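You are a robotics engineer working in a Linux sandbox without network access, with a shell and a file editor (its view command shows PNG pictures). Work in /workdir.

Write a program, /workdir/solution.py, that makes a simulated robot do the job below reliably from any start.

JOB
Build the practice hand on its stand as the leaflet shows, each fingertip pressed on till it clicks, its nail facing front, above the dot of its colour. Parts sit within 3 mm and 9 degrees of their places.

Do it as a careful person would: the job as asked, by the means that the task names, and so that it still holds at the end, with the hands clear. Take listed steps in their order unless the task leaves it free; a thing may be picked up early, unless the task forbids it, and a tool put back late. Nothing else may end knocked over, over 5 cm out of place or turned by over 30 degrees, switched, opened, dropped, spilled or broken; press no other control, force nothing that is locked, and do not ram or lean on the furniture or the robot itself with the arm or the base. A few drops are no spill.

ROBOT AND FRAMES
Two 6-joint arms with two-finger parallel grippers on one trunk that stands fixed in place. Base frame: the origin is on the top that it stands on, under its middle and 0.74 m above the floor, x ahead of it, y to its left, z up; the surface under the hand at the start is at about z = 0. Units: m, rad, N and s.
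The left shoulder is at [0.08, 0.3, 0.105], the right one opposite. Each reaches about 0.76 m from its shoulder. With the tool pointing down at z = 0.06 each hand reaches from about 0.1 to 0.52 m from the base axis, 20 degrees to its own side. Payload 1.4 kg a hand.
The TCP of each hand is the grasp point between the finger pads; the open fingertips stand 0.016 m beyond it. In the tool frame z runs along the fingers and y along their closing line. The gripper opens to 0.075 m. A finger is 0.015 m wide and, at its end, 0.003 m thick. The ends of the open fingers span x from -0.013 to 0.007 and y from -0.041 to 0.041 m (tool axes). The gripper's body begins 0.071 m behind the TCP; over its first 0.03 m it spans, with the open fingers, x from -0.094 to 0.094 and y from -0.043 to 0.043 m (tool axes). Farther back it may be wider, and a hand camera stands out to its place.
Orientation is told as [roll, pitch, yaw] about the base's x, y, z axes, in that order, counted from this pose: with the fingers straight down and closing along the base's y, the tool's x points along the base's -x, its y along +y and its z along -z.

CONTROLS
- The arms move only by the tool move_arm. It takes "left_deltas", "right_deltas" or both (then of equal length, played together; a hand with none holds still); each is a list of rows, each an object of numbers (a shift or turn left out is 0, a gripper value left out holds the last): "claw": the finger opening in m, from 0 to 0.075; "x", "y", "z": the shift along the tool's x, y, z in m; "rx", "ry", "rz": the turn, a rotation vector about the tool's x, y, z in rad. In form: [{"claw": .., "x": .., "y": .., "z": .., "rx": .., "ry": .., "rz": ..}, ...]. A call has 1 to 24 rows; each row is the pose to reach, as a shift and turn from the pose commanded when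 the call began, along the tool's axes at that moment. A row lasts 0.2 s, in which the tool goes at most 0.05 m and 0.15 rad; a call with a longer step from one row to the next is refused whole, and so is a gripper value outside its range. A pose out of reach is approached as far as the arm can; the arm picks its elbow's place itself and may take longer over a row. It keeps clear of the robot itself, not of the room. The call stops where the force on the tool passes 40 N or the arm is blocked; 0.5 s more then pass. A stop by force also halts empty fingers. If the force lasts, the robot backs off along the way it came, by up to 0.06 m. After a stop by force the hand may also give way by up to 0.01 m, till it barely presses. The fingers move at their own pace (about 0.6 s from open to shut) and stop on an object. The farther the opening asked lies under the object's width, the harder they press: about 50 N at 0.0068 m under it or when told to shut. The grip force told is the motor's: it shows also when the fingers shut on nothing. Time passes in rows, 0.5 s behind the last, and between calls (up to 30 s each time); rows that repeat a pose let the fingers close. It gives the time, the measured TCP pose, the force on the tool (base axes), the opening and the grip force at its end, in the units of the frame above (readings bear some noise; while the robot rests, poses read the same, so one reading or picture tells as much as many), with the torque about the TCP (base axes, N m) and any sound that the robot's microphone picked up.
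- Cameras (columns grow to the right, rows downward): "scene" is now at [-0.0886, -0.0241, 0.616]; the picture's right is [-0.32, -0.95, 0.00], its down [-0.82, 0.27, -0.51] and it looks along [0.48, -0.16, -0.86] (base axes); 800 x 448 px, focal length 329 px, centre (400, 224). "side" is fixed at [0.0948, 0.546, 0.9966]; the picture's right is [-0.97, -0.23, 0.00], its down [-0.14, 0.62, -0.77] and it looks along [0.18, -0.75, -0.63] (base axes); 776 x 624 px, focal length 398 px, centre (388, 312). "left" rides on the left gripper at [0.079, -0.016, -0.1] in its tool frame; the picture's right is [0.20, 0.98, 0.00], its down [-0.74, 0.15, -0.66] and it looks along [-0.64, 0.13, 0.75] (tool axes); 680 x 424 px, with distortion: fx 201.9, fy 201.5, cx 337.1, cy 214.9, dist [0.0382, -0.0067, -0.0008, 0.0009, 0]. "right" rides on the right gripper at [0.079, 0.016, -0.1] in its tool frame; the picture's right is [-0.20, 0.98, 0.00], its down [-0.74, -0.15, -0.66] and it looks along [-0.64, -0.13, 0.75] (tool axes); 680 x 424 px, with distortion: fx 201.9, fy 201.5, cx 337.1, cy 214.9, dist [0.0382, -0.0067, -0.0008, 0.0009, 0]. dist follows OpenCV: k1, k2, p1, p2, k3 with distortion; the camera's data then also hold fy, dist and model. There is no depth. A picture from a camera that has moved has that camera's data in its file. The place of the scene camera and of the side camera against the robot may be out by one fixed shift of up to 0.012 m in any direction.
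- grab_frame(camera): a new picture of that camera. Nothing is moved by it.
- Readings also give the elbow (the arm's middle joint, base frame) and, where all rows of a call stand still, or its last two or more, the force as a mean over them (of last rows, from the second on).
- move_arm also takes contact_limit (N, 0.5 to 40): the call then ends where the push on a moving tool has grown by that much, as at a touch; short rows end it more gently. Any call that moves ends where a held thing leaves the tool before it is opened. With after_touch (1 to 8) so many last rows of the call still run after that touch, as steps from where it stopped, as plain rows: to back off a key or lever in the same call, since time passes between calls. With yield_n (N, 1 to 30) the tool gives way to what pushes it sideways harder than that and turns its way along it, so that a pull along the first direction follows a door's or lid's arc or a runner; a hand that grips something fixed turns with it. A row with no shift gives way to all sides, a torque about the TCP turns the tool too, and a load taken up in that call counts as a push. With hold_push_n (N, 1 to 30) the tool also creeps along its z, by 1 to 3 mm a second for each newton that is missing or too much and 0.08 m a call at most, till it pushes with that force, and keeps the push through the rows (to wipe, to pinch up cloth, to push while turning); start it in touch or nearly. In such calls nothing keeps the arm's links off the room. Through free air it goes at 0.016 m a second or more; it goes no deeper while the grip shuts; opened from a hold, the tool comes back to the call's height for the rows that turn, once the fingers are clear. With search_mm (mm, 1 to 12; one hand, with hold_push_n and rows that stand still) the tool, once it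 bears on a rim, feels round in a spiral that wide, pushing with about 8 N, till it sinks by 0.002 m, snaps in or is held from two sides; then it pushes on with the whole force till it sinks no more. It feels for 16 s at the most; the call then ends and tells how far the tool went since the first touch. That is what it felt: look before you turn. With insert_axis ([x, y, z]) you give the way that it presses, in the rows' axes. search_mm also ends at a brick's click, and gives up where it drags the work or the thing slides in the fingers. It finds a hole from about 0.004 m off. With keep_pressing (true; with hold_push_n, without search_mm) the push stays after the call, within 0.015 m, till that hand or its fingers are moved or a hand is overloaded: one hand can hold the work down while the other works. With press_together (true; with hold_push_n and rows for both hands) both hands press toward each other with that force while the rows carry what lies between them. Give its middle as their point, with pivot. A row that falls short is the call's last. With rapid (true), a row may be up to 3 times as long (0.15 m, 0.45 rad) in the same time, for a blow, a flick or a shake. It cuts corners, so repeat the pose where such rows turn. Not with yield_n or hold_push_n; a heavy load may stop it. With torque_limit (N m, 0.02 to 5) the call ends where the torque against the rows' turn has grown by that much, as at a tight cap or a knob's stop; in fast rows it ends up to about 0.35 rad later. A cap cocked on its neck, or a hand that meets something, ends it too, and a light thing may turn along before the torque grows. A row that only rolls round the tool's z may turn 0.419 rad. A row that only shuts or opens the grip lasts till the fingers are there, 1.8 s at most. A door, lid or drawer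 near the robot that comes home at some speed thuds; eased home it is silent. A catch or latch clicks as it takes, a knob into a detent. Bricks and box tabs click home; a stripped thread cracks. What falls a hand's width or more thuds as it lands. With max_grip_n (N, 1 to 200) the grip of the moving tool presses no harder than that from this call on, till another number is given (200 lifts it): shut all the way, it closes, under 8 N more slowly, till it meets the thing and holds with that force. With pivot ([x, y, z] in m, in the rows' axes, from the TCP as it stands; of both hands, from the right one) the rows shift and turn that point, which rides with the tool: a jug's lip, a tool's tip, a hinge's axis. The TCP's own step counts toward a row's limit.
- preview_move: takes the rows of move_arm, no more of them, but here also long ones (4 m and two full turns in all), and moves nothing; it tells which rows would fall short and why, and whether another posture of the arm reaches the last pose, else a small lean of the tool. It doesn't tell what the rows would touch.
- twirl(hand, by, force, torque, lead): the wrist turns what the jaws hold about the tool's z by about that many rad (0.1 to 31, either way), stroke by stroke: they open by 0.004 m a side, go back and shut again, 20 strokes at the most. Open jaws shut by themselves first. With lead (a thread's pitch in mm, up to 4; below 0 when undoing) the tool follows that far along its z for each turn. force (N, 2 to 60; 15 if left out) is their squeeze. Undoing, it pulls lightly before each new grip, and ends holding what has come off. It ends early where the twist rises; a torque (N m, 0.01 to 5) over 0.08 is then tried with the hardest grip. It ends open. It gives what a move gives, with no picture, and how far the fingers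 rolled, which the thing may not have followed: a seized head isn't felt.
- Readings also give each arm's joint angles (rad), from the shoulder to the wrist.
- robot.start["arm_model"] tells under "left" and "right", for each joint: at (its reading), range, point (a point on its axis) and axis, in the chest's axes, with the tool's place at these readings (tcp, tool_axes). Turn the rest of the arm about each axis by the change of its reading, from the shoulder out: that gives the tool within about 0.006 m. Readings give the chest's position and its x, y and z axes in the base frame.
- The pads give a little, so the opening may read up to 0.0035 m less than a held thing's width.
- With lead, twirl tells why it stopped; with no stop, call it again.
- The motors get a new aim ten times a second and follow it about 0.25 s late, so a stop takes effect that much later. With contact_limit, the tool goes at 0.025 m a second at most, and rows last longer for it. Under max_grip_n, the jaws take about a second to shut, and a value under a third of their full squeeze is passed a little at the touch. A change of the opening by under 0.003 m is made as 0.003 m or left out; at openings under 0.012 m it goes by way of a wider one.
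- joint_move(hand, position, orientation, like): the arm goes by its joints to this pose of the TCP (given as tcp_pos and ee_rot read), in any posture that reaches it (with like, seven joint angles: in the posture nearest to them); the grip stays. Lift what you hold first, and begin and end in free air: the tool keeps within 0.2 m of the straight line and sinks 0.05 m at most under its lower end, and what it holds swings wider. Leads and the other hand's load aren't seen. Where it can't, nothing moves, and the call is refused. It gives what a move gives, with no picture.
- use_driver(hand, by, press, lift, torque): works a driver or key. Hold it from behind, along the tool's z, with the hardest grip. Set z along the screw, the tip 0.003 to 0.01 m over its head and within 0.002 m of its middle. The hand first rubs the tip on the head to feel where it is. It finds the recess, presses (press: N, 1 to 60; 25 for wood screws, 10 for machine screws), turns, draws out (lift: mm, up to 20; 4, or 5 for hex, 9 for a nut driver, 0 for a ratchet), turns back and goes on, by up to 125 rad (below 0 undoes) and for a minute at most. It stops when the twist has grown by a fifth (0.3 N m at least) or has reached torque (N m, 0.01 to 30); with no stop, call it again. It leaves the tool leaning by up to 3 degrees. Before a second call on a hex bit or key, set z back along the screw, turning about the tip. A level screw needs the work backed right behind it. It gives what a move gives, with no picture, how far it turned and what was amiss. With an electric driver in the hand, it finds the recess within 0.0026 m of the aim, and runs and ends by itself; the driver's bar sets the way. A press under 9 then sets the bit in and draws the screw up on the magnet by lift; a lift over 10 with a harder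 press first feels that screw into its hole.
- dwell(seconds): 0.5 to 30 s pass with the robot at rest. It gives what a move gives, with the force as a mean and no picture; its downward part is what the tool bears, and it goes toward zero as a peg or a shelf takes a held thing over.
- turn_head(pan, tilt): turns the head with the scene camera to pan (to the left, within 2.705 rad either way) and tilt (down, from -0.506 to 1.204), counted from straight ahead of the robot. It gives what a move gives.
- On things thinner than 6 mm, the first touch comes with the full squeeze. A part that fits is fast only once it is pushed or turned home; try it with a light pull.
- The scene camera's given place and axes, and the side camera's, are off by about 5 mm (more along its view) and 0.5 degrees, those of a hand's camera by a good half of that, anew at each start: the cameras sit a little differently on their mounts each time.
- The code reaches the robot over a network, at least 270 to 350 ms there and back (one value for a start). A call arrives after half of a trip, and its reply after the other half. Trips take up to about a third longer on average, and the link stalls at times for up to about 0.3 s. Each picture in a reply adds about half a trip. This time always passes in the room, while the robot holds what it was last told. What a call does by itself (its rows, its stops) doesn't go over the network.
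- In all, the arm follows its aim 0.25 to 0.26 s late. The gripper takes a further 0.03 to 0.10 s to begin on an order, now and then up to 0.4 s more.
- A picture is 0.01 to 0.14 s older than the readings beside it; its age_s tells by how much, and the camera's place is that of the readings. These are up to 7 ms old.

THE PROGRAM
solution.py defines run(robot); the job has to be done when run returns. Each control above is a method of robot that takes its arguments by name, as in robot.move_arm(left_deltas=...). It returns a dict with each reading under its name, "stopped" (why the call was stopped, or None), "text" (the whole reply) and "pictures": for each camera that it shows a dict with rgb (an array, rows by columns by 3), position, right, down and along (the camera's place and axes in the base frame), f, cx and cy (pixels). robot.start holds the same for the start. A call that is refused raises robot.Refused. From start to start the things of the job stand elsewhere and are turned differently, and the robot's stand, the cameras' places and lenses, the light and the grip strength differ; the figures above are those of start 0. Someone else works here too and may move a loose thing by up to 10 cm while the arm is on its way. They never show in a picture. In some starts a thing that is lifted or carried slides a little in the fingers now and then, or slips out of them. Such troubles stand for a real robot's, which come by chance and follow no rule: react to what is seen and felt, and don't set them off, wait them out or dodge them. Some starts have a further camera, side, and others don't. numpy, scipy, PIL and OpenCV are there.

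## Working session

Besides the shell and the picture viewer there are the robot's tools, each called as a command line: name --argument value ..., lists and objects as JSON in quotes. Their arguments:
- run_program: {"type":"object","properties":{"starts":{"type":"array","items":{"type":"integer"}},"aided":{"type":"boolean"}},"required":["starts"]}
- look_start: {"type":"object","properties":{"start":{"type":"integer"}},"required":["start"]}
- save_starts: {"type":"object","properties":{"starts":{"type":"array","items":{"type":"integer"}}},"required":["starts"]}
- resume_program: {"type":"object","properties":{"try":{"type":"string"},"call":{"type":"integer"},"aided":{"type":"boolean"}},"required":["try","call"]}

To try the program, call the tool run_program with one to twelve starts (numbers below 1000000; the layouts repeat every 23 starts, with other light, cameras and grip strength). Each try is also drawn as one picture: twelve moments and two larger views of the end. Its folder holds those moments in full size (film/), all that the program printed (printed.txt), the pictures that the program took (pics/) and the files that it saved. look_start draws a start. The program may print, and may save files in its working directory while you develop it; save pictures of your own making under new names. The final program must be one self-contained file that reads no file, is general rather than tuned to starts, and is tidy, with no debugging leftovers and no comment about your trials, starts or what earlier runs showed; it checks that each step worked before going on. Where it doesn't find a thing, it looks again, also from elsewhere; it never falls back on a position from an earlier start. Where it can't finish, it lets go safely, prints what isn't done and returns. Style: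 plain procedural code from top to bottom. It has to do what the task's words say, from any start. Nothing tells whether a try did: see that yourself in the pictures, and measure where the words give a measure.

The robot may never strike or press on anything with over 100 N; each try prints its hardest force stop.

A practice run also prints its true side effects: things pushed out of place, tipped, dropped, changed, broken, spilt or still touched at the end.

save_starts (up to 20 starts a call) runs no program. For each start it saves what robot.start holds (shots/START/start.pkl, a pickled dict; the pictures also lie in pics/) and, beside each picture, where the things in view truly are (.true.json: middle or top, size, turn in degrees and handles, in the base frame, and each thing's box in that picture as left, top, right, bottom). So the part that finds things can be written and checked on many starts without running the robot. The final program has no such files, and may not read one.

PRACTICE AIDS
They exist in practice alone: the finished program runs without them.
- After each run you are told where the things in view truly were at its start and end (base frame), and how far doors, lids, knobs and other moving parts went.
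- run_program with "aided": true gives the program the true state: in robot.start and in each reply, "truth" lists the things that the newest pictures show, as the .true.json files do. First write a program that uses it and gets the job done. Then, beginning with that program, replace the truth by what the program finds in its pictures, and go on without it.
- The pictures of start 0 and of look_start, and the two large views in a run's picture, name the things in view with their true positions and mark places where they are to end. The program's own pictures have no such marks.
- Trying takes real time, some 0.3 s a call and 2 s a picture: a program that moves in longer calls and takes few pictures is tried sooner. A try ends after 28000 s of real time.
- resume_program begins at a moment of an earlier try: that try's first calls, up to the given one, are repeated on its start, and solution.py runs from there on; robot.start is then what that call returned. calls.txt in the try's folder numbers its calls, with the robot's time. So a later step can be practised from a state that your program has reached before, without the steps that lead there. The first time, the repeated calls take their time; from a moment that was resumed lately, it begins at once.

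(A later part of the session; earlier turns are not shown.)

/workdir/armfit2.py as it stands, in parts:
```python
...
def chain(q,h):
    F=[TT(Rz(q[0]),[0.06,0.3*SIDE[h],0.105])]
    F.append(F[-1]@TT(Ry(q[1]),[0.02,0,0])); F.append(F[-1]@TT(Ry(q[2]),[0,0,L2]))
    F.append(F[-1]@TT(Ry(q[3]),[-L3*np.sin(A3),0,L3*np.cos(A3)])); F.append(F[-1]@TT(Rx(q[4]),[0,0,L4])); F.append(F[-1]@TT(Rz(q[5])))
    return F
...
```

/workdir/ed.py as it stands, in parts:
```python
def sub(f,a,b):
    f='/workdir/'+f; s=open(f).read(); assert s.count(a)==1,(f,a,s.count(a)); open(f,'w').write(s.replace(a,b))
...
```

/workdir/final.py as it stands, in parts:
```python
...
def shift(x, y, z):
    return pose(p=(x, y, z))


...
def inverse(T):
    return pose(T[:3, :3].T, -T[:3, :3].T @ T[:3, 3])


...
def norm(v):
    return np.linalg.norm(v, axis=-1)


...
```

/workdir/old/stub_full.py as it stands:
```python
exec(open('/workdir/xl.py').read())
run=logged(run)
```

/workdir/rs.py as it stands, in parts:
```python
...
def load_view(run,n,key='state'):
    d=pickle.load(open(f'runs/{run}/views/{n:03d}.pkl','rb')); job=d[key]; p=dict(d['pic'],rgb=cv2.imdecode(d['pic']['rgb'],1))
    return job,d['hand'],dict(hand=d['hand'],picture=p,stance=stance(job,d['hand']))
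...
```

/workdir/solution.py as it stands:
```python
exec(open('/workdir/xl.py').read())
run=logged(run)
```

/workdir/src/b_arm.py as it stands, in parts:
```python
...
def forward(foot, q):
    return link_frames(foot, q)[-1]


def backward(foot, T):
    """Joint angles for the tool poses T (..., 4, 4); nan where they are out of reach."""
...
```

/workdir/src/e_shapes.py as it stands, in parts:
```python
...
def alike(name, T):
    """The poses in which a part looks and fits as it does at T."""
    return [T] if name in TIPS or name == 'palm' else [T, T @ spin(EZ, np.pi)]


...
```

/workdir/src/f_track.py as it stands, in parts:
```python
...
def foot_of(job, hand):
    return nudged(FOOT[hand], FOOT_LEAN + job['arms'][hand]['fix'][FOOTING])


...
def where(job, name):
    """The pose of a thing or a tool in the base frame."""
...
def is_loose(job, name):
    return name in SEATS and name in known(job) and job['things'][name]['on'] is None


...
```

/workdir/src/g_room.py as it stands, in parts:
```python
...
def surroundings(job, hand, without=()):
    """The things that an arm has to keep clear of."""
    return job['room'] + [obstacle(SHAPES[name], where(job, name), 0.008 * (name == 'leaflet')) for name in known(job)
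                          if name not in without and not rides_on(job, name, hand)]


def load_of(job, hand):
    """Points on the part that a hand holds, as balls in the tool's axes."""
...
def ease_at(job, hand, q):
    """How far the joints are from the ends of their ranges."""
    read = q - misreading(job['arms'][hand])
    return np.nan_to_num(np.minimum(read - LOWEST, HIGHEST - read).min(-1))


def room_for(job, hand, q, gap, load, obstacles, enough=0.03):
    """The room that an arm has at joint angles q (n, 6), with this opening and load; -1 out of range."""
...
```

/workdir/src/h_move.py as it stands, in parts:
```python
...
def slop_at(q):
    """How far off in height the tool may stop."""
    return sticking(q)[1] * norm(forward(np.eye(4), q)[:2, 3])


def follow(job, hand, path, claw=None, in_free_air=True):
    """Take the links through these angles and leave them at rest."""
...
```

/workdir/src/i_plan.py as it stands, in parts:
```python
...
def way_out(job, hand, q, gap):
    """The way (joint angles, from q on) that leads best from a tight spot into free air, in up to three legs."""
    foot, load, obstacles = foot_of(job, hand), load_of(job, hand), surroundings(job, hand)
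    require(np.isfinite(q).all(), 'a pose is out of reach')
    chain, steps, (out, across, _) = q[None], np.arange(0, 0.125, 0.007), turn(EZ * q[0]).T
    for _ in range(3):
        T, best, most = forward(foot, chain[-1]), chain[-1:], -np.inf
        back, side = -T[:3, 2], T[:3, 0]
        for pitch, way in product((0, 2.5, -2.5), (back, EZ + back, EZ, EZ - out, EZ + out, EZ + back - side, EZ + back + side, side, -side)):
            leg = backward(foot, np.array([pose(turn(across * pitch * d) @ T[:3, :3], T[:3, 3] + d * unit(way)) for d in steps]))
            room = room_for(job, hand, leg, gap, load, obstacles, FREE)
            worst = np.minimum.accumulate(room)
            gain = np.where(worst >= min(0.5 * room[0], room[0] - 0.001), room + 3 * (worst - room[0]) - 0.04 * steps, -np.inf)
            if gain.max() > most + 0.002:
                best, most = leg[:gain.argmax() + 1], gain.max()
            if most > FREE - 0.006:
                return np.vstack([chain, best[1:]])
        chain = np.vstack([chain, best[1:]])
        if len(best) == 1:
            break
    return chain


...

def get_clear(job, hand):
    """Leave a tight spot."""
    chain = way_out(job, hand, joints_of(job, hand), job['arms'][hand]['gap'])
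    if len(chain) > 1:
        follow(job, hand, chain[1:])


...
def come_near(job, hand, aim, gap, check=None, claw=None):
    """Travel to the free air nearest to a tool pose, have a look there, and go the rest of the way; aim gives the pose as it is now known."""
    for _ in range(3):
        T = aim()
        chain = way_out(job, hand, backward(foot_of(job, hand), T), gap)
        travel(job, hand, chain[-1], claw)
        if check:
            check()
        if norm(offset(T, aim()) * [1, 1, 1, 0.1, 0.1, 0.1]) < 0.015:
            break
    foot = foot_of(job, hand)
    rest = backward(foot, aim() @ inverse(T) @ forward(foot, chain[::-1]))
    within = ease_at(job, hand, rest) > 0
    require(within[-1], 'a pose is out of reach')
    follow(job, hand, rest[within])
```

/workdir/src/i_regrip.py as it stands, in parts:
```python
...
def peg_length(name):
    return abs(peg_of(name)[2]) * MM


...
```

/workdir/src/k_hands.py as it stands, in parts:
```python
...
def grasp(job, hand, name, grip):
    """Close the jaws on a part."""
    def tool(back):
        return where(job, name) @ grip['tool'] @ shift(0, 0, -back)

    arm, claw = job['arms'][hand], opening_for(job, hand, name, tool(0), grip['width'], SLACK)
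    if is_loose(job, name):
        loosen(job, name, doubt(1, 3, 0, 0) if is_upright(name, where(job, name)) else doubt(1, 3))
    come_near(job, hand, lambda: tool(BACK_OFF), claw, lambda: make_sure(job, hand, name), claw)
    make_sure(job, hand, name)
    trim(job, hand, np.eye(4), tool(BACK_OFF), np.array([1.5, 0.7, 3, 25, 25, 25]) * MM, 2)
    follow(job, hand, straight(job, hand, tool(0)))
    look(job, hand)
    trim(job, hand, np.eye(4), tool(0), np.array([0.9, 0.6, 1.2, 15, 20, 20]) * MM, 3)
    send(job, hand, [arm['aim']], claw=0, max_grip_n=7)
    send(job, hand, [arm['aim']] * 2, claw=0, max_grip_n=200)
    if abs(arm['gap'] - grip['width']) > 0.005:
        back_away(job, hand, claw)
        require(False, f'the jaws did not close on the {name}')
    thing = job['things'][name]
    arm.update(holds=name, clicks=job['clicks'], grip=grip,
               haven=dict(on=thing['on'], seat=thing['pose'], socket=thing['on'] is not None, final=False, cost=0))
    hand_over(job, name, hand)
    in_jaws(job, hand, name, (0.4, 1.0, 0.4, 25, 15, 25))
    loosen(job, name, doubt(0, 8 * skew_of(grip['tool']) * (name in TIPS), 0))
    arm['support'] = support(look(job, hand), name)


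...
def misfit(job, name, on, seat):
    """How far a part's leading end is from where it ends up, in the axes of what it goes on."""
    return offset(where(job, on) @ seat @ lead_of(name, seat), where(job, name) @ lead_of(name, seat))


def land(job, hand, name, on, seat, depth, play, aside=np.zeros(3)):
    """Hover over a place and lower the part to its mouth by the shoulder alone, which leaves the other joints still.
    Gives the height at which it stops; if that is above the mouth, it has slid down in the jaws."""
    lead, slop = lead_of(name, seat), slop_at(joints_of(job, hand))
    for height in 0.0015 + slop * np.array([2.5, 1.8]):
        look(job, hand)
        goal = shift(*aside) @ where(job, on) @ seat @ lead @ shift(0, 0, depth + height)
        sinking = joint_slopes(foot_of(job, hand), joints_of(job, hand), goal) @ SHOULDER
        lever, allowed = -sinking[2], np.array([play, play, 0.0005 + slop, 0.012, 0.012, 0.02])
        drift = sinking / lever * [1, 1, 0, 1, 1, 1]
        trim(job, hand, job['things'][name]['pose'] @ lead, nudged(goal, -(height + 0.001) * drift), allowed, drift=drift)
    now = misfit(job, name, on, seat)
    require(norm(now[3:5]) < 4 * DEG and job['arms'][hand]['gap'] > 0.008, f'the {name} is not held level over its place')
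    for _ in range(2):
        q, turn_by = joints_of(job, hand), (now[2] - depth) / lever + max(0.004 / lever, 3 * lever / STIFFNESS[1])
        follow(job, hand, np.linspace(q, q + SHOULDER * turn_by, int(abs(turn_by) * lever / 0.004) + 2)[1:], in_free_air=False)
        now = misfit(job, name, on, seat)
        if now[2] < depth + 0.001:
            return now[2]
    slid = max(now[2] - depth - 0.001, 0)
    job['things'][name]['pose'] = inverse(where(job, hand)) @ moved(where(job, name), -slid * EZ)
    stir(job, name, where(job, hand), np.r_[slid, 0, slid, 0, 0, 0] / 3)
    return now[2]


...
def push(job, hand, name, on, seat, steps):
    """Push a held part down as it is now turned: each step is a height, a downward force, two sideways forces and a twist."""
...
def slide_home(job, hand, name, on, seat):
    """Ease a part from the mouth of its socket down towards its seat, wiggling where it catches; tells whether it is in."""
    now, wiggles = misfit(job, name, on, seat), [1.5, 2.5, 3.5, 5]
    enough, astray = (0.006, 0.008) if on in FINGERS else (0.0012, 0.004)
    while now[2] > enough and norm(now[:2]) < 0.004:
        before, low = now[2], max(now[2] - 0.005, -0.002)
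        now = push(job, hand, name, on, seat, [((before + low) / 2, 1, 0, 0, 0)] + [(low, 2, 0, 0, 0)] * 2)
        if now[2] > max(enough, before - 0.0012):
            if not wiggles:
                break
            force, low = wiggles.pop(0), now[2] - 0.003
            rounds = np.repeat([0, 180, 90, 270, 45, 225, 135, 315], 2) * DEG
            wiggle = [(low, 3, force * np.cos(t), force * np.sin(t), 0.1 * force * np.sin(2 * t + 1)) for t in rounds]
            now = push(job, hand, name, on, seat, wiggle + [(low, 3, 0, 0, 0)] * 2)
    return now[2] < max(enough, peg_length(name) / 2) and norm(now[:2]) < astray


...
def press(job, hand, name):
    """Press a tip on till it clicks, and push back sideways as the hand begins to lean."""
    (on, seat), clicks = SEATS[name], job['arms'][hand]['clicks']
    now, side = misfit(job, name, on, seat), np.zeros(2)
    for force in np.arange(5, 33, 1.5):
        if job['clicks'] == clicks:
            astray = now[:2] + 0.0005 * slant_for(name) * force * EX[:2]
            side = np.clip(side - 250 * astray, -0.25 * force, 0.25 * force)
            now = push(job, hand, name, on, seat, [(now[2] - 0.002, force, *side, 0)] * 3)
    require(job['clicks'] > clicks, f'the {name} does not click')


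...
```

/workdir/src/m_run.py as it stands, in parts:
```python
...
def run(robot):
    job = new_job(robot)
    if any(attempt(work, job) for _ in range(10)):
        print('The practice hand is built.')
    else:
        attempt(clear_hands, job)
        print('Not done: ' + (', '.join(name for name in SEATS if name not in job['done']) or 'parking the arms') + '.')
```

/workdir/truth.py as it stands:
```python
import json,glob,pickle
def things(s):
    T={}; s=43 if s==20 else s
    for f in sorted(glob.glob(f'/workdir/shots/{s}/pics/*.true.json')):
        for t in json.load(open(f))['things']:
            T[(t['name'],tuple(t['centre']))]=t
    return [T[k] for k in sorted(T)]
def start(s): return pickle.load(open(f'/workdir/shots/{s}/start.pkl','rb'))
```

```bash
cd /workdir; export OMP_NUM_THREADS=1 OPENBLAS_NUM_THREADS=1; cat > t54.py <<'EOF'
exec(open('/workdir/rs.py').read())
def mm(v): return " ".join("%.1f"%(x*1e3) for x in v)
job,h,sh=load_view('047_start126',37); name='thumb'; on,seat=SEATS[name]
job9,_,_=load_view('047_start126',39)
nom=where(job,'palm')
for seat in alike(name,seat):
    def tool(above): return shift(0,0,above)@where(job,on)@seat@inverse(job['things'][name]['pose'])
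    q0=backward(foot_of(job,h),tool(0))
    if not np.isfinite(q0).all() or ease_at(job,h,q0)<=0: continue
    height=0.014+0.004+2.5*slop_at(q0)
    ch=way_out(job,h,backward(foot_of(job,h),tool(height)),0.019)
    room=room_for(job,h,ch,0.019,load_of(job,h),surroundings(job,h))
    for q,r in zip(ch,room): print(mm((inverse(nom)@forward(foot_of(job,h),q)@job['things'][name]['pose'])[:3,3]),'room %.1f'%(r*1e3),q.round(2))
print(mm((inverse(where(job9,'palm'))@where(job9,'thumb'))[:3,3]))
EOF
python3 t54.py
```

```text
61.0 -0.1 75.9 room 4.5 [1.17 0.48 1.04 1.28 0.22 0.56]
58.1 -0.2 82.3 room 4.8 [1.18 0.47 1.02 1.31 0.22 0.56]
55.3 -0.2 88.8 room 5.4 [1.18 0.47 0.99 1.34 0.22 0.56]
52.5 -0.2 95.2 room 4.1 [1.19 0.48 0.96 1.37 0.22 0.57]
49.7 -0.3 101.6 room 6.1 [1.19 0.48 0.93 1.4  0.22 0.57]
46.9 -0.3 108.0 room 12.0 [1.19 0.48 0.9  1.43 0.23 0.58]
44.1 -0.4 114.4 room 18.4 [1.2  0.49 0.86 1.46 0.23 0.58]
41.3 -0.4 120.8 room 24.8 [1.2  0.49 0.82 1.49 0.23 0.58]
37.6 2.4 122.7
```

```bash
cd /workdir; export OMP_NUM_THREADS=1 OPENBLAS_NUM_THREADS=1; cp -r src old/src_047; cat ed.py; cat > e1.py <<'EOF'
from ed import *
sub('h_move','''            worst = np.minimum.accumulate(room)
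            gain = np.where(worst >= min(0.5 * room[0], room[0] - 0.001), room + 3 * (worst - room[0]) - 0.04 * steps, -np.inf)
''','''            worst, risk = np.minimum.accumulate(room), np.minimum(0.4 * np.cumsum(np.maximum(0.009 - room, 0)), 0.012)
            gain = np.where(worst >= min(0.5 * room[0], room[0] - 0.001), room + 3 * (worst - room[0]) - risk - 0.04 * steps, -np.inf)
''')
sub('h_move','''def get_clear(job, hand):''','''def at_half_pace(path):
    """The joints keep better in step when they go slowly."""
    return (np.repeat(path, 2, 0) + np.vstack([path[:1], np.repeat(path, 2, 0)[:-1]])) / 2


def get_clear(job, hand):''')
sub('h_move','''        follow(job, hand, chain[1:])''','''        follow(job, hand, at_half_pace(chain)[2:])''')
sub('h_move','''    follow(job, hand, rest[within])''','''    follow(job, hand, at_half_pace(rest[within]))''')
sub('k_hands','''    now, wiggles = misfit(job, name, on, seat), [1.5, 2.5, 3.5, 5]
    enough, astray = (0.006, 0.008) if on in FINGERS else (0.0012, 0.004)
''','''    now = misfit(job, name, on, seat)
    enough, astray, wiggles = (0.0063, 0.008, [1.5, 2.5]) if on in FINGERS else (0.0012, 0.004, [1.5, 2.5, 3.5, 5])
''')
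sub('k_hands','''    return now[2] < max(enough, peg_length(name) / 2) and norm(now[:2]) < astray
''','''    is_in = now[2] < max(enough + 0.001, peg_length(name) / 2) and norm(now[:2]) < astray
    if is_in and on in FINGERS:
        return push(job, hand, name, on, seat, [(now[2] - 0.002, 5, 0, 0, 0)] * 3)[2] > -0.003
    return is_in
''')
sub('k_hands','''wiggling where it catches; tells whether it is in."""''','''wiggling where it catches; tells whether it is in.
    A tip goes only part of the way, and must then bear a light push."""''')
sub('k_hands','''    for force in np.arange(5, 33, 1.5):
        if job['clicks'] == clicks:''','''    for force in np.arange(6.5, 33, 1.5):
        if job['clicks'] == clicks and now[2] > -0.008:''')
sub('k_hands','''socket=thing['on'] is not None, final=False, cost=0))''','''socket=thing['on'] is not None, final=False, cost=3.5 * is_loose(job, name)))''')
sub('k_hands','''int(abs(turn_by) * lever / 0.004) + 2)''','''int(abs(turn_by) * lever / 0.003) + 2)''')
sub('m_run','for _ in range(10)):','for _ in range(14)):')
EOF
python3 e1.py; python3 t54.py
```

```text
def sub(f,a,b):
    f='/workdir/'+f; s=open(f).read(); assert s.count(a)==1,(f,a,s.count(a)); open(f,'w').write(s.replace(a,b))
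def cut(f,a,b,new):
    f='/workdir/'+f; s=open(f).read(); i=s.index(a); j=s.index(b,i+1) if b else len(s); open(f,'w').write(s[:i]+new+s[j:])
61.0 -0.1 75.9 room 4.5 [1.17 0.48 1.04 1.28 0.22 0.56]
58.1 -0.2 82.3 room 4.8 [1.18 0.47 1.02 1.31 0.22 0.56]
55.3 -0.2 88.8 room 5.4 [1.18 0.47 0.99 1.34 0.22 0.56]
52.5 -0.2 95.2 room 4.1 [1.19 0.48 0.96 1.37 0.22 0.57]
49.7 -0.3 101.6 room 6.1 [1.19 0.48 0.93 1.4  0.22 0.57]
46.9 -0.3 108.0 room 12.0 [1.19 0.48 0.9  1.43 0.23 0.58]
44.1 -0.4 114.4 room 18.4 [1.2  0.49 0.86 1.46 0.23 0.58]
41.3 -0.4 120.8 room 24.8 [1.2  0.49 0.82 1.49 0.23 0.58]
37.6 2.4 122.7Traceback (most recent call last):
  File "/workdir/e1.py", line 2, in <module>
    sub('h_move','''            worst = np.minimum.accumulate(room)
    ~~~^^^^^^^^^^^^^^^^^^^^^^^^^^^^^^^^^^^^^^^^^^^^^^^^^^^^^^^^^^^^
                gain = np.where(worst >= min(0.5 * room[0], room[0] - 0.001), room + 3 * (worst - room[0]) - 0.04 * steps, -np.inf)
                ^^^^^^^^^^^^^^^^^^^^^^^^^^^^^^^^^^^^^^^^^^^^^^^^^^^^^^^^^^^^^^^^^^^^^^^^^^^^^^^^^^^^^^^^^^^^^^^^^^^^^^^^^^^^^^^^^^^
    ''','''            worst, risk = np.minimum.accumulate(room), np.minimum(0.4 * np.cumsum(np.maximum(0.009 - room, 0)), 0.012)
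    ^^^^^^^^^^^^^^^^^^^^^^^^^^^^^^^^^^^^^^^^^^^^^^^^^^^^^^^^^^^^^^^^^^^^^^^^^^^^^^^^^^^^^^^^^^^^^^^^^^^^^^^^^^^^^^^^^^^^^^^^^^^^^
                gain = np.where(worst >= min(0.5 * room[0], room[0] - 0.001), room + 3 * (worst - room[0]) - risk - 0.04 * steps, -np.inf)
                ^^^^^^^^^^^^^^^^^^^^^^^^^^^^^^^^^^^^^^^^^^^^^^^^^^^^^^^^^^^^^^^^^^^^^^^^^^^^^^^^^^^^^^^^^^^^^^^^^^^^^^^^^^^^^^^^^^^^^^^^^^
    ''')
    ^^^^
  File "/workdir/ed.py", line 2, in sub
    f='/workdir/'+f; s=open(f).read(); assert s.count(a)==1,(f,a,s.count(a)); open(f,'w').write(s.replace(a,b))
                       ~~~~^^^
FileNotFoundError: [Errno 2] No such file or directory: '/workdir/h_move'
```

```bash
cd /workdir; export OMP_NUM_THREADS=1 OPENBLAS_NUM_THREADS=1; sed -i -E "s/^sub\('([a-z]_[a-z]+)'/sub('src\/\1.py'/" e1.py; python3 e1.py; python3 t54.py
```

```text
61.0 -0.1 75.9 room 4.5 [1.17 0.48 1.04 1.28 0.22 0.56]
58.1 -0.2 82.3 room 4.8 [1.18 0.47 1.02 1.31 0.22 0.56]
55.3 -0.2 88.8 room 5.4 [1.18 0.47 0.99 1.34 0.22 0.56]
52.5 -0.2 95.2 room 4.1 [1.19 0.48 0.96 1.37 0.22 0.57]
49.7 -0.3 101.6 room 6.1 [1.19 0.48 0.93 1.4  0.22 0.57]
46.9 -0.3 108.0 room 12.0 [1.19 0.48 0.9  1.43 0.23 0.58]
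44.1 -0.4 114.4 room 18.4 [1.2  0.49 0.86 1.46 0.23 0.58]
41.3 -0.4 120.8 room 24.8 [1.2  0.49 0.82 1.49 0.23 0.58]
37.6 2.4 122.7Traceback (most recent call last):
  File "/workdir/e1.py", line 2, in <module>
    sub('src/h_move.py','''            worst = np.minimum.accumulate(room)
    ~~~^^^^^^^^^^^^^^^^^^^^^^^^^^^^^^^^^^^^^^^^^^^^^^^^^^^^^^^^^^^^^^^^^^^
                gain = np.where(worst >= min(0.5 * room[0], room[0] - 0.001), room + 3 * (worst - room[0]) - 0.04 * steps, -np.inf)
                ^^^^^^^^^^^^^^^^^^^^^^^^^^^^^^^^^^^^^^^^^^^^^^^^^^^^^^^^^^^^^^^^^^^^^^^^^^^^^^^^^^^^^^^^^^^^^^^^^^^^^^^^^^^^^^^^^^^
    ''','''            worst, risk = np.minimum.accumulate(room), np.minimum(0.4 * np.cumsum(np.maximum(0.009 - room, 0)), 0.012)
    ^^^^^^^^^^^^^^^^^^^^^^^^^^^^^^^^^^^^^^^^^^^^^^^^^^^^^^^^^^^^^^^^^^^^^^^^^^^^^^^^^^^^^^^^^^^^^^^^^^^^^^^^^^^^^^^^^^^^^^^^^^^^^
                gain = np.where(worst >= min(0.5 * room[0], room[0] - 0.001), room + 3 * (worst - room[0]) - risk - 0.04 * steps, -np.inf)
                ^^^^^^^^^^^^^^^^^^^^^^^^^^^^^^^^^^^^^^^^^^^^^^^^^^^^^^^^^^^^^^^^^^^^^^^^^^^^^^^^^^^^^^^^^^^^^^^^^^^^^^^^^^^^^^^^^^^^^^^^^^
    ''')
    ^^^^
  File "/workdir/ed.py", line 2, in sub
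    f='/workdir/'+f; s=open(f).read(); assert s.count(a)==1,(f,a,s.count(a)); open(f,'w').write(s.replace(a,b))
                                              ^^^^^^^^^^^^^
AssertionError: ('/workdir/src/h_move.py', '            worst = np.minimum.accumulate(room)\n            gain = np.where(worst >= min(0.5 * room[0], room[0] - 0.001), room + 3 * (worst - room[0]) - 0.04 * steps, -np.inf)\n', 0)
```

```bash
cd /workdir; export OMP_NUM_THREADS=1 OPENBLAS_NUM_THREADS=1; sed -i "s/src\/h_move.py/src\/i_plan.py/" e1.py; python3 e1.py; python3 t54.py
```

```text
61.0 -0.1 75.9 room 4.5 [1.17 0.48 1.04 1.28 0.22 0.56]
59.5 -0.1 82.8 room 6.2 [1.18 0.48 1.01 1.31 0.22 0.56]
58.1 -0.2 89.6 room 8.0 [1.18 0.49 0.97 1.35 0.22 0.56]
56.6 -0.2 96.5 room 9.1 [1.18 0.5  0.92 1.38 0.22 0.56]
55.2 -0.3 103.3 room 10.6 [1.18 0.51 0.88 1.42 0.22 0.56]
53.8 -0.3 110.2 room 15.5 [1.18 0.52 0.83 1.45 0.22 0.57]
52.3 -0.3 117.0 room 21.6 [1.18 0.54 0.77 1.49 0.22 0.57]
50.9 -0.4 123.9 room 28.1 [1.19 0.55 0.71 1.54 0.22 0.57]
37.6 2.4 122.7
```

```bash
cd /workdir; cp old/stub_full.py solution.py; sed -i 's/MAXT=8/MAXT=14/' xl.py; df -h . | tail -1; du -sh runs
```

```text
/dev/vda        252G   15G   67G  19% /
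13G	runs
```

run_program --starts '[138,140,142,147,148,153,154,155]'

```text
start 138: the program ran to its end; ended at 1655 s after 740 calls; force stops 0; side effects: none; picture: runs/048_start138/film.png
truly, at the start (base frame, m): hand stand middle [0.213, -0.192, 0.012], turned 91.0 degrees; practice little finger middle [0.367, -0.513, 0.033], turned -100.0 degrees; wrist piece middle [0.19, 0.1, 0.031], turned -175.0 degrees; palm piece middle [0.377, 0.112, 0.055], turned -84.0 degrees; practice finger middle [0.38, -0.436, 0.041], turned -100.0 degrees; practice long finger middle [0.36, -0.551, 0.047], turned -100.0 degrees; practice finger middle [0.353, -0.589, 0.041], turned -100.0 degrees; practice thumb middle [0.406, -0.368, 0.027], turned 156.0 degrees; blue fingertip middle [0.274, -0.457, 0.034], turned -100.0 degrees; teal fingertip middle [0.254, -0.572, 0.034], turned -100.0 degrees; yellow fingertip middle [0.281, -0.419, 0.034], turned -100.0 degrees; pink fingertip middle [0.261, -0.534, 0.034], turned -100.0 degrees; red fingertip middle [0.268, -0.496, 0.034], turned -100.0 degrees; finger holder middle [0.317, -0.504, 0.012], turned -100.0 degrees; palm holder middle [0.328, 0.108, 0.01], turned -84.0 degrees; purple t-shirt middle [0.449, -0.806, 0.046], its own corners (two of the hem, then the upper outer ends) [[0.547, -0.849, 0.002], [0.515, -0.83, 0.002], [0.545, -0.767, 0.031], [0.544, -0.78, 0.004]], the middle of its top edge [0.39, -0.785, 0.079], 12% lying open
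truly, at the end (base frame, m): hand stand middle [0.213, -0.192, 0.012], turned 91.0 degrees; practice little finger middle [0.205, -0.225, 0.163], turned -91.0 degrees; wrist piece middle [0.205, -0.193, 0.037], turned -90.0 degrees; palm piece middle [0.206, -0.179, 0.097], turned 89.0 degrees; practice finger middle [0.205, -0.203, 0.171], turned -90.0 degrees; practice long finger middle [0.206, -0.182, 0.177], turned 89.0 degrees; practice finger middle [0.206, -0.159, 0.171], turned -92.0 degrees; practice thumb middle [0.207, -0.131, 0.129], turned -91.0 degrees; blue fingertip middle [0.205, -0.225, 0.2], turned 86.0 degrees; teal fingertip middle [0.205, -0.203, 0.216], turned 89.0 degrees; yellow fingertip middle [0.206, -0.182, 0.228], turned 85.0 degrees; pink fingertip middle [0.206, -0.159, 0.217], turned 91.0 degrees; red fingertip middle [0.207, -0.131, 0.164], turned 88.0 degrees; finger holder middle [0.317, -0.504, 0.012], turned -100.0 degrees

start 140: the program ran to its end; ended at 1154 s after 557 calls; force stops 0; side effects: none; picture: runs/048_start140/film.png
truly, at the start (base frame, m): hand stand middle [0.395, -0.277, 0.012], turned 116.0 degrees; practice little finger middle [0.12, -0.127, 0.033], turned 135.0 degrees; wrist piece middle [0.685, -0.43, 0.033], turned 138.0 degrees; palm piece middle [0.614, -0.507, 0.055], turned 138.0 degrees; practice finger middle [0.175, -0.182, 0.041], turned 135.0 degrees; practice long finger middle [0.093, -0.1, 0.047], turned 135.0 degrees; practice finger middle [0.065, -0.072, 0.041], turned 135.0 degrees; practice thumb middle [0.018, -0.141, 0.027], turned 97.0 degrees; blue fingertip middle [0.219, -0.084, 0.034], turned 135.0 degrees; teal fingertip middle [0.136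, -0.001, 0.034], turned 135.0 degrees; yellow fingertip middle [0.246, -0.111, 0.034], turned 135.0 degrees; pink fingertip middle [0.164, -0.029, 0.034], turned 135.0 degrees; red fingertip middle [0.191, -0.056, 0.034], turned 135.0 degrees; practice hand leaflet middle [0.283, -0.591, 0.133], turned 143.0 degrees; palm holder middle [0.648, -0.47, 0.01], turned 138.0 degrees; finger holder middle [0.156, -0.092, 0.012], turned 135.0 degrees
truly, at the end (base frame, m): hand stand middle [0.395, -0.277, 0.012], turned 116.0 degrees; practice little finger middle [0.402, -0.311, 0.163], turned 115.0 degrees; wrist piece middle [0.388, -0.281, 0.037], turned 115.0 degrees; palm piece middle [0.383, -0.269, 0.097], turned 115.0 degrees; practice finger middle [0.393, -0.291, 0.171], turned 115.0 degrees; practice long finger middle [0.384, -0.271, 0.177], turned -65.0 degrees; practice finger middle [0.374, -0.251, 0.171], turned 115.0 degrees; practice thumb middle [0.363, -0.226, 0.129], turned 115.0 degrees; blue fingertip middle [0.403, -0.311, 0.2], turned 116.0 degrees; teal fingertip middle [0.393, -0.291, 0.216], turned 116.0 degrees; yellow fingertip middle [0.384, -0.271, 0.228], turned 116.0 degrees; pink fingertip middle [0.374, -0.251, 0.216], turned 117.0 degrees; red fingertip middle [0.363, -0.226, 0.164], turned 119.0 degrees; practice hand leaflet middle [0.283, -0.591, 0.133], turned 143.0 degrees

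start 142: the program ran to its end; ended at 1380 s after 600 calls; force stops 0; side effects: none; picture: runs/048_start142/film.png
truly, at the start (base frame, m): hand stand middle [0.28, -0.225, 0.012], turned -18.0 degrees; practice little finger middle [0.355, -0.475, 0.033], turned -90.0 degrees; wrist piece middle [0.131, 0.127, 0.019], turned -83.0 degrees; palm piece middle [0.376, 0.144, 0.055], turned -84.0 degrees; practice finger middle [0.355, -0.397, 0.041], turned -90.0 degrees; practice long finger middle [0.355, -0.514, 0.047], turned -90.0 degrees; practice finger middle [0.355, -0.553, 0.041], turned -90.0 degrees; practice thumb middle [0.211, -0.589, 0.027], turned -92.0 degrees; blue fingertip middle [0.255, -0.436, 0.034], turned -90.0 degrees; teal fingertip middle [0.255, -0.553, 0.034], turned -90.0 degrees; yellow fingertip middle [0.236, -0.391, 0.024], turned 21.0 degrees; pink fingertip middle [0.255, -0.514, 0.034], turned -90.0 degrees; red fingertip middle [0.255, -0.475, 0.034], turned -90.0 degrees; palm holder middle [0.326, 0.139, 0.01], turned -83.0 degrees; finger holder middle [0.305, -0.475, 0.012], turned -90.0 degrees; purple t-shirt middle [0.449, -0.806, 0.046], its own corners (two of the hem, then the upper outer ends) [[0.547, -0.849, 0.002], [0.515, -0.83, 0.002], [0.545, -0.767, 0.031], [0.544, -0.78, 0.004]], the middle of its top edge [0.39, -0.785, 0.079], 12% lying open
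truly, at the end (base frame, m): hand stand middle [0.28, -0.225, 0.012], turned -18.0 degrees; practice little finger middle [0.251, -0.207, 0.163], turned -16.0 degrees; wrist piece middle [0.283, -0.217, 0.037], turned -17.0 degrees; palm piece middle [0.295, -0.221, 0.097], turned -17.0 degrees; practice finger middle [0.272, -0.214, 0.171], turned -17.0 degrees; practice long finger middle [0.293, -0.22, 0.177], turned -17.0 degrees; practice finger middle [0.314, -0.226, 0.171], turned -17.0 degrees; practice thumb middle [0.34, -0.235, 0.129], turned -17.0 degrees; blue fingertip middle [0.251, -0.208, 0.201], turned -19.0 degrees; teal fingertip middle [0.272, -0.214, 0.217], turned -18.0 degrees; yellow fingertip middle [0.293, -0.22, 0.229], turned -15.0 degrees; pink fingertip middle [0.313, -0.226, 0.217], turned -17.0 degrees; red fingertip middle [0.34, -0.235, 0.165], turned -17.0 degrees; finger holder middle [0.305, -0.475, 0.012], turned -90.0 degrees

start 147: the program ran to its end; ended at 1175 s after 542 calls; force stops 0; side effects: none; picture: runs/048_start147/film.png
truly, at the start (base frame, m): hand stand middle [0.413, -0.213, 0.012], turned 112.0 degrees; practice little finger middle [0.12, -0.127, 0.033], turned 135.0 degrees; wrist piece middle [0.515, -0.288, 0.019], turned -116.0 degrees; palm piece middle [0.596, -0.479, 0.055], turned 151.0 degrees; practice finger middle [0.175, -0.182, 0.041], turned 135.0 degrees; practice long finger middle [0.093, -0.1, 0.047], turned 135.0 degrees; practice finger middle [0.065, -0.072, 0.041], turned 135.0 degrees; practice thumb middle [0.215, -0.238, 0.027], turned -177.0 degrees; blue fingertip middle [0.219, -0.084, 0.034], turned 135.0 degrees; teal fingertip middle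 [0.136, -0.001, 0.034], turned 135.0 degrees; yellow fingertip middle [0.246, -0.111, 0.034], turned 135.0 degrees; pink fingertip middle [0.164, -0.029, 0.034], turned 135.0 degrees; red fingertip middle [0.191, -0.056, 0.034], turned 135.0 degrees; practice hand leaflet middle [0.321, -0.564, 0.133], turned 141.0 degrees; palm holder middle [0.621, -0.436, 0.01], turned 151.0 degrees; finger holder middle [0.156, -0.092, 0.012], turned 135.0 degrees
truly, at the end (base frame, m): hand stand middle [0.413, -0.213, 0.012], turned 112.0 degrees; practice little finger middle [0.418, -0.246, 0.163], turned 114.0 degrees; wrist piece middle [0.405, -0.216, 0.037], turned -67.0 degrees; palm piece middle [0.4, -0.204, 0.097], turned 114.0 degrees; practice finger middle [0.409, -0.226, 0.171], turned 114.0 degrees; practice long finger middle [0.4, -0.206, 0.177], turned 114.0 degrees; practice finger middle [0.391, -0.186, 0.171], turned 114.0 degrees; practice thumb middle [0.381, -0.16, 0.129], turned -66.0 degrees; blue fingertip middle [0.418, -0.246, 0.201], turned 115.0 degrees; teal fingertip middle [0.409, -0.226, 0.216], turned 115.0 degrees; yellow fingertip middle [0.401, -0.206, 0.228], turned 113.0 degrees; pink fingertip middle [0.392, -0.185, 0.216], turned 115.0 degrees; red fingertip middle [0.381, -0.16, 0.165], turned 114.0 degrees; practice hand leaflet middle [0.321, -0.564, 0.133], turned 141.0 degrees

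start 148: the program ran to its end; ended at 1589 s after 694 calls; force stops 0; side effects: none; picture: runs/048_start148/film.png
truly, at the start (base frame, m): hand stand middle [0.21, -0.188, 0.012], turned 11.0 degrees; practice little finger middle [0.355, -0.375, 0.033], turned -90.0 degrees; wrist piece middle [0.232, 0.195, 0.033], turned -89.0 degrees; palm piece middle [0.214, 0.089, 0.051], turned 125.0 degrees; practice finger middle [0.355, -0.297, 0.041], turned -90.0 degrees; practice long finger middle [0.355, -0.414, 0.047], turned -90.0 degrees; practice finger middle [0.355, -0.453, 0.041], turned -90.0 degrees; practice thumb middle [0.442, -0.35, 0.027], turned 76.0 degrees; blue fingertip middle [0.255, -0.336, 0.034], turned -90.0 degrees; teal fingertip middle [0.255, -0.453, 0.034], turned -90.0 degrees; yellow fingertip middle [0.255, -0.297, 0.034], turned -90.0 degrees; pink fingertip middle [0.242, -0.418, 0.024], turned 22.0 degrees; red fingertip middle [0.255, -0.375, 0.034], turned -90.0 degrees; palm holder middle [0.287, 0.196, 0.01], turned -89.0 degrees; purple t-shirt middle [0.449, -0.706, 0.046], its own corners (two of the hem, then the upper outer ends) [[0.547, -0.749, 0.002], [0.515, -0.73, 0.002], [0.545, -0.667, 0.031], [0.544, -0.68, 0.004]], the middle of its top edge [0.39, -0.685, 0.079], 12% lying open; finger holder middle [0.305, -0.375, 0.012], turned -90.0 degrees
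truly, at the end (base frame, m): hand stand middle [0.21, -0.188, 0.012], turned 11.0 degrees; practice little finger middle [0.175, -0.186, 0.163], turned 10.0 degrees; wrist piece middle [0.208, -0.18, 0.037], turned -170.0 degrees; palm piece middle [0.221, -0.178, 0.097], turned 10.0 degrees; practice finger middle [0.197, -0.182, 0.171], turned -170.0 degrees; practice long finger middle [0.219, -0.178, 0.177], turned 10.0 degrees; practice finger middle [0.241, -0.175, 0.171], turned 10.0 degrees; practice thumb middle [0.268, -0.17, 0.129], turned 10.0 degrees; blue fingertip middle [0.176, -0.187, 0.2], turned 11.0 degrees; teal fingertip middle [0.197, -0.182, 0.216], turned 11.0 degrees; yellow fingertip middle [0.219, -0.179, 0.228], turned 9.0 degrees; pink fingertip middle [0.241, -0.175, 0.217], turned 8.0 degrees; red fingertip middle [0.268, -0.17, 0.165], turned 9.0 degrees; purple t-shirt middle [0.449, -0.706, 0.046], its own corners (two of the hem, then the upper outer ends) [[0.547, -0.749, 0.002], [0.515, -0.73, 0.002], [0.545, -0.667, 0.031], [0.544, -0.68, 0.004]], the middle of its top edge [0.39, -0.685, 0.079], 12% lying open
truly, parts that move: nail drill bit turns from 0 (shut) to 360 (open) degrees: -0 at the start, -0 to -0 on the way, -0 at the end

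start 153: the program ran to its end; ended at 1428 s after 642 calls; force stops 0; side effects: none; picture: runs/048_start153/film.png
truly, at the start (base frame, m): hand stand middle [0.347, -0.246, 0.012], turned -31.0 degrees; practice little finger middle [0.12, -0.127, 0.033], turned 135.0 degrees; wrist piece middle [0.661, -0.376, 0.031], turned 99.0 degrees; palm piece middle [0.517, -0.506, 0.055], turned 146.0 degrees; practice finger middle [0.175, -0.182, 0.041], turned 135.0 degrees; practice long finger middle [0.093, -0.1, 0.047], turned 135.0 degrees; practice finger middle [0.065, -0.072, 0.041], turned 135.0 degrees; practice thumb middle [0.163, 0.076, 0.027], turned 44.0 degrees; blue fingertip middle [0.219, -0.084, 0.034], turned 135.0 degrees; teal fingertip middle [0.136, -0.001, 0.034], turned 135.0 degrees; yellow fingertip middle [0.246, -0.111, 0.034], turned 135.0 degrees; pink fingertip middle [0.164, -0.029, 0.034], turned 135.0 degrees; red fingertip middle [0.191, -0.056, 0.034], turned 135.0 degrees; palm holder middle [0.546, -0.466, 0.01], turned 146.0 degrees; practice hand leaflet middle [0.255, -0.565, 0.133], turned 135.0 degrees; wax warmer middle [0.521, -0.203, -0.156], turned 135.0 degrees
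truly, at the end (base frame, m): hand stand middle [0.347, -0.246, 0.012], turned -31.0 degrees; practice little finger middle [0.322, -0.222, 0.163], turned 149.0 degrees; wrist piece middle [0.351, -0.239, 0.037], turned 148.0 degrees; palm piece middle [0.361, -0.246, 0.097], turned -32.0 degrees; practice finger middle [0.341, -0.233, 0.171], turned 148.0 degrees; practice long finger middle [0.36, -0.244, 0.177], turned -32.0 degrees; practice finger middle [0.378, -0.256, 0.171], turned -32.0 degrees; practice thumb middle [0.402, -0.271, 0.129], turned -32.0 degrees; blue fingertip middle [0.322, -0.223, 0.201], turned -31.0 degrees; teal fingertip middle [0.34, -0.233, 0.216], turned -28.0 degrees; yellow fingertip middle [0.36, -0.245, 0.228], turned -34.0 degrees; pink fingertip middle [0.378, -0.257, 0.216], turned -33.0 degrees; red fingertip middle [0.402, -0.271, 0.164], turned -33.0 degrees; practice hand leaflet middle [0.255, -0.565, 0.133], turned 135.0 degrees

start 154: the program ran to its end; ended at 1291 s after 632 calls; force stops 0; side effects: none; picture: runs/048_start154/film.png
truly, at the start (base frame, m): hand stand middle [0.428, -0.238, 0.012], turned -159.0 degrees; practice little finger middle [0.113, -0.124, 0.033], turned 137.0 degrees; wrist piece middle [0.637, -0.324, 0.019], turned 103.0 degrees; palm piece middle [0.476, -0.489, 0.055], turned 137.0 degrees; practice long finger middle [0.084, -0.098, 0.047], turned 137.0 degrees; practice finger middle [0.055, -0.072, 0.041], turned 137.0 degrees; blue fingertip middle [0.209, -0.077, 0.034], turned 137.0 degrees; teal fingertip middle [0.123, 0.002, 0.034], turned 137.0 degrees; yellow fingertip middle [0.238, -0.104, 0.034], turned 137.0 degrees; pink fingertip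 middle [0.152, -0.024, 0.034], turned 137.0 degrees; red fingertip middle [0.181, -0.051, 0.034], turned 137.0 degrees; palm holder middle [0.51, -0.453, 0.01], turned 137.0 degrees; practice hand leaflet middle [0.255, -0.541, 0.133], turned 136.0 degrees; finger holder middle [0.147, -0.088, 0.012], turned 137.0 degrees
truly, at the end (base frame, m): hand stand middle [0.428, -0.238, 0.012], turned -159.0 degrees; practice little finger middle [0.462, -0.233, 0.163], turned 21.0 degrees; wrist piece middle [0.431, -0.245, 0.037], turned -159.0 degrees; palm piece middle [0.419, -0.249, 0.097], turned -159.0 degrees; practice finger middle [0.441, -0.241, 0.171], turned -159.0 degrees; practice long finger middle [0.421, -0.249, 0.177], turned 21.0 degrees; practice finger middle [0.4, -0.256, 0.171], turned 21.0 degrees; practice thumb middle [0.375, -0.266, 0.129], turned 21.0 degrees; blue fingertip middle [0.462, -0.233, 0.201], turned -158.0 degrees; teal fingertip middle [0.441, -0.24, 0.216], turned -157.0 degrees; yellow fingertip middle [0.421, -0.248, 0.228], turned -160.0 degrees; pink fingertip middle [0.4, -0.256, 0.216], turned -158.0 degrees; red fingertip middle [0.374, -0.266, 0.165], turned -161.0 degrees; practice hand leaflet middle [0.255, -0.541, 0.133], turned 136.0 degrees

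start 155: the program ran to its end; ended at 2605 s after 889 calls; force stops 0; side effects: none; picture: runs/048_start155/film.png
truly, at the start (base frame, m): hand stand middle [0.403, -0.253, 0.012], turned 156.0 degrees; practice little finger middle [0.12, -0.127, 0.033], turned 135.0 degrees; wrist piece middle [0.604, -0.438, 0.033], turned 139.0 degrees; palm piece middle [0.535, -0.517, 0.055], turned 139.0 degrees; practice finger middle [0.175, -0.182, 0.041], turned 135.0 degrees; practice long finger middle [0.093, -0.1, 0.047], turned 135.0 degrees; practice finger middle [0.065, -0.072, 0.041], turned 135.0 degrees; practice thumb middle [0.058, -0.147, 0.026], turned 167.0 degrees; blue fingertip middle [0.228, -0.074, 0.024], turned -157.0 degrees; teal fingertip middle [0.136, -0.001, 0.034], turned 135.0 degrees; yellow fingertip middle [0.275, -0.114, 0.024], turned 90.0 degrees; pink fingertip middle [0.164, -0.029, 0.034], turned 135.0 degrees; red fingertip middle [0.191, -0.056, 0.034], turned 135.0 degrees; palm holder middle [0.568, -0.48, 0.01], turned 139.0 degrees; practice hand leaflet middle [0.266, -0.583, 0.133], turned 141.0 degrees; finger holder middle [0.156, -0.092, 0.012], turned 135.0 degrees
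truly, at the end (base frame, m): hand stand middle [0.403, -0.253, 0.012], turned 156.0 degrees; practice little finger middle [0.429, -0.274, 0.163], turned -25.0 degrees; wrist piece middle [0.4, -0.26, 0.037], turned 156.0 degrees; palm piece middle [0.388, -0.255, 0.097], turned 155.0 degrees; practice finger middle [0.409, -0.264, 0.171], turned 155.0 degrees; practice long finger middle [0.097, -0.095, 0.046], turned 135.0 degrees; practice finger middle [0.369, -0.246, 0.171], turned -25.0 degrees; practice thumb middle [0.344, -0.234, 0.129], turned -21.0 degrees; blue fingertip middle [0.228, -0.074, 0.024], turned -157.0 degrees; teal fingertip middle [0.136, -0.001, 0.034], turned 135.0 degrees; yellow fingertip middle [0.275, -0.114, 0.024], turned 90.0 degrees; pink fingertip middle [0.164, -0.029, 0.034], turned 135.0 degrees; red fingertip middle [0.191, -0.056, 0.034], turned 135.0 degrees; practice hand leaflet middle [0.266, -0.583, 0.133], turned 141.0 degrees
```

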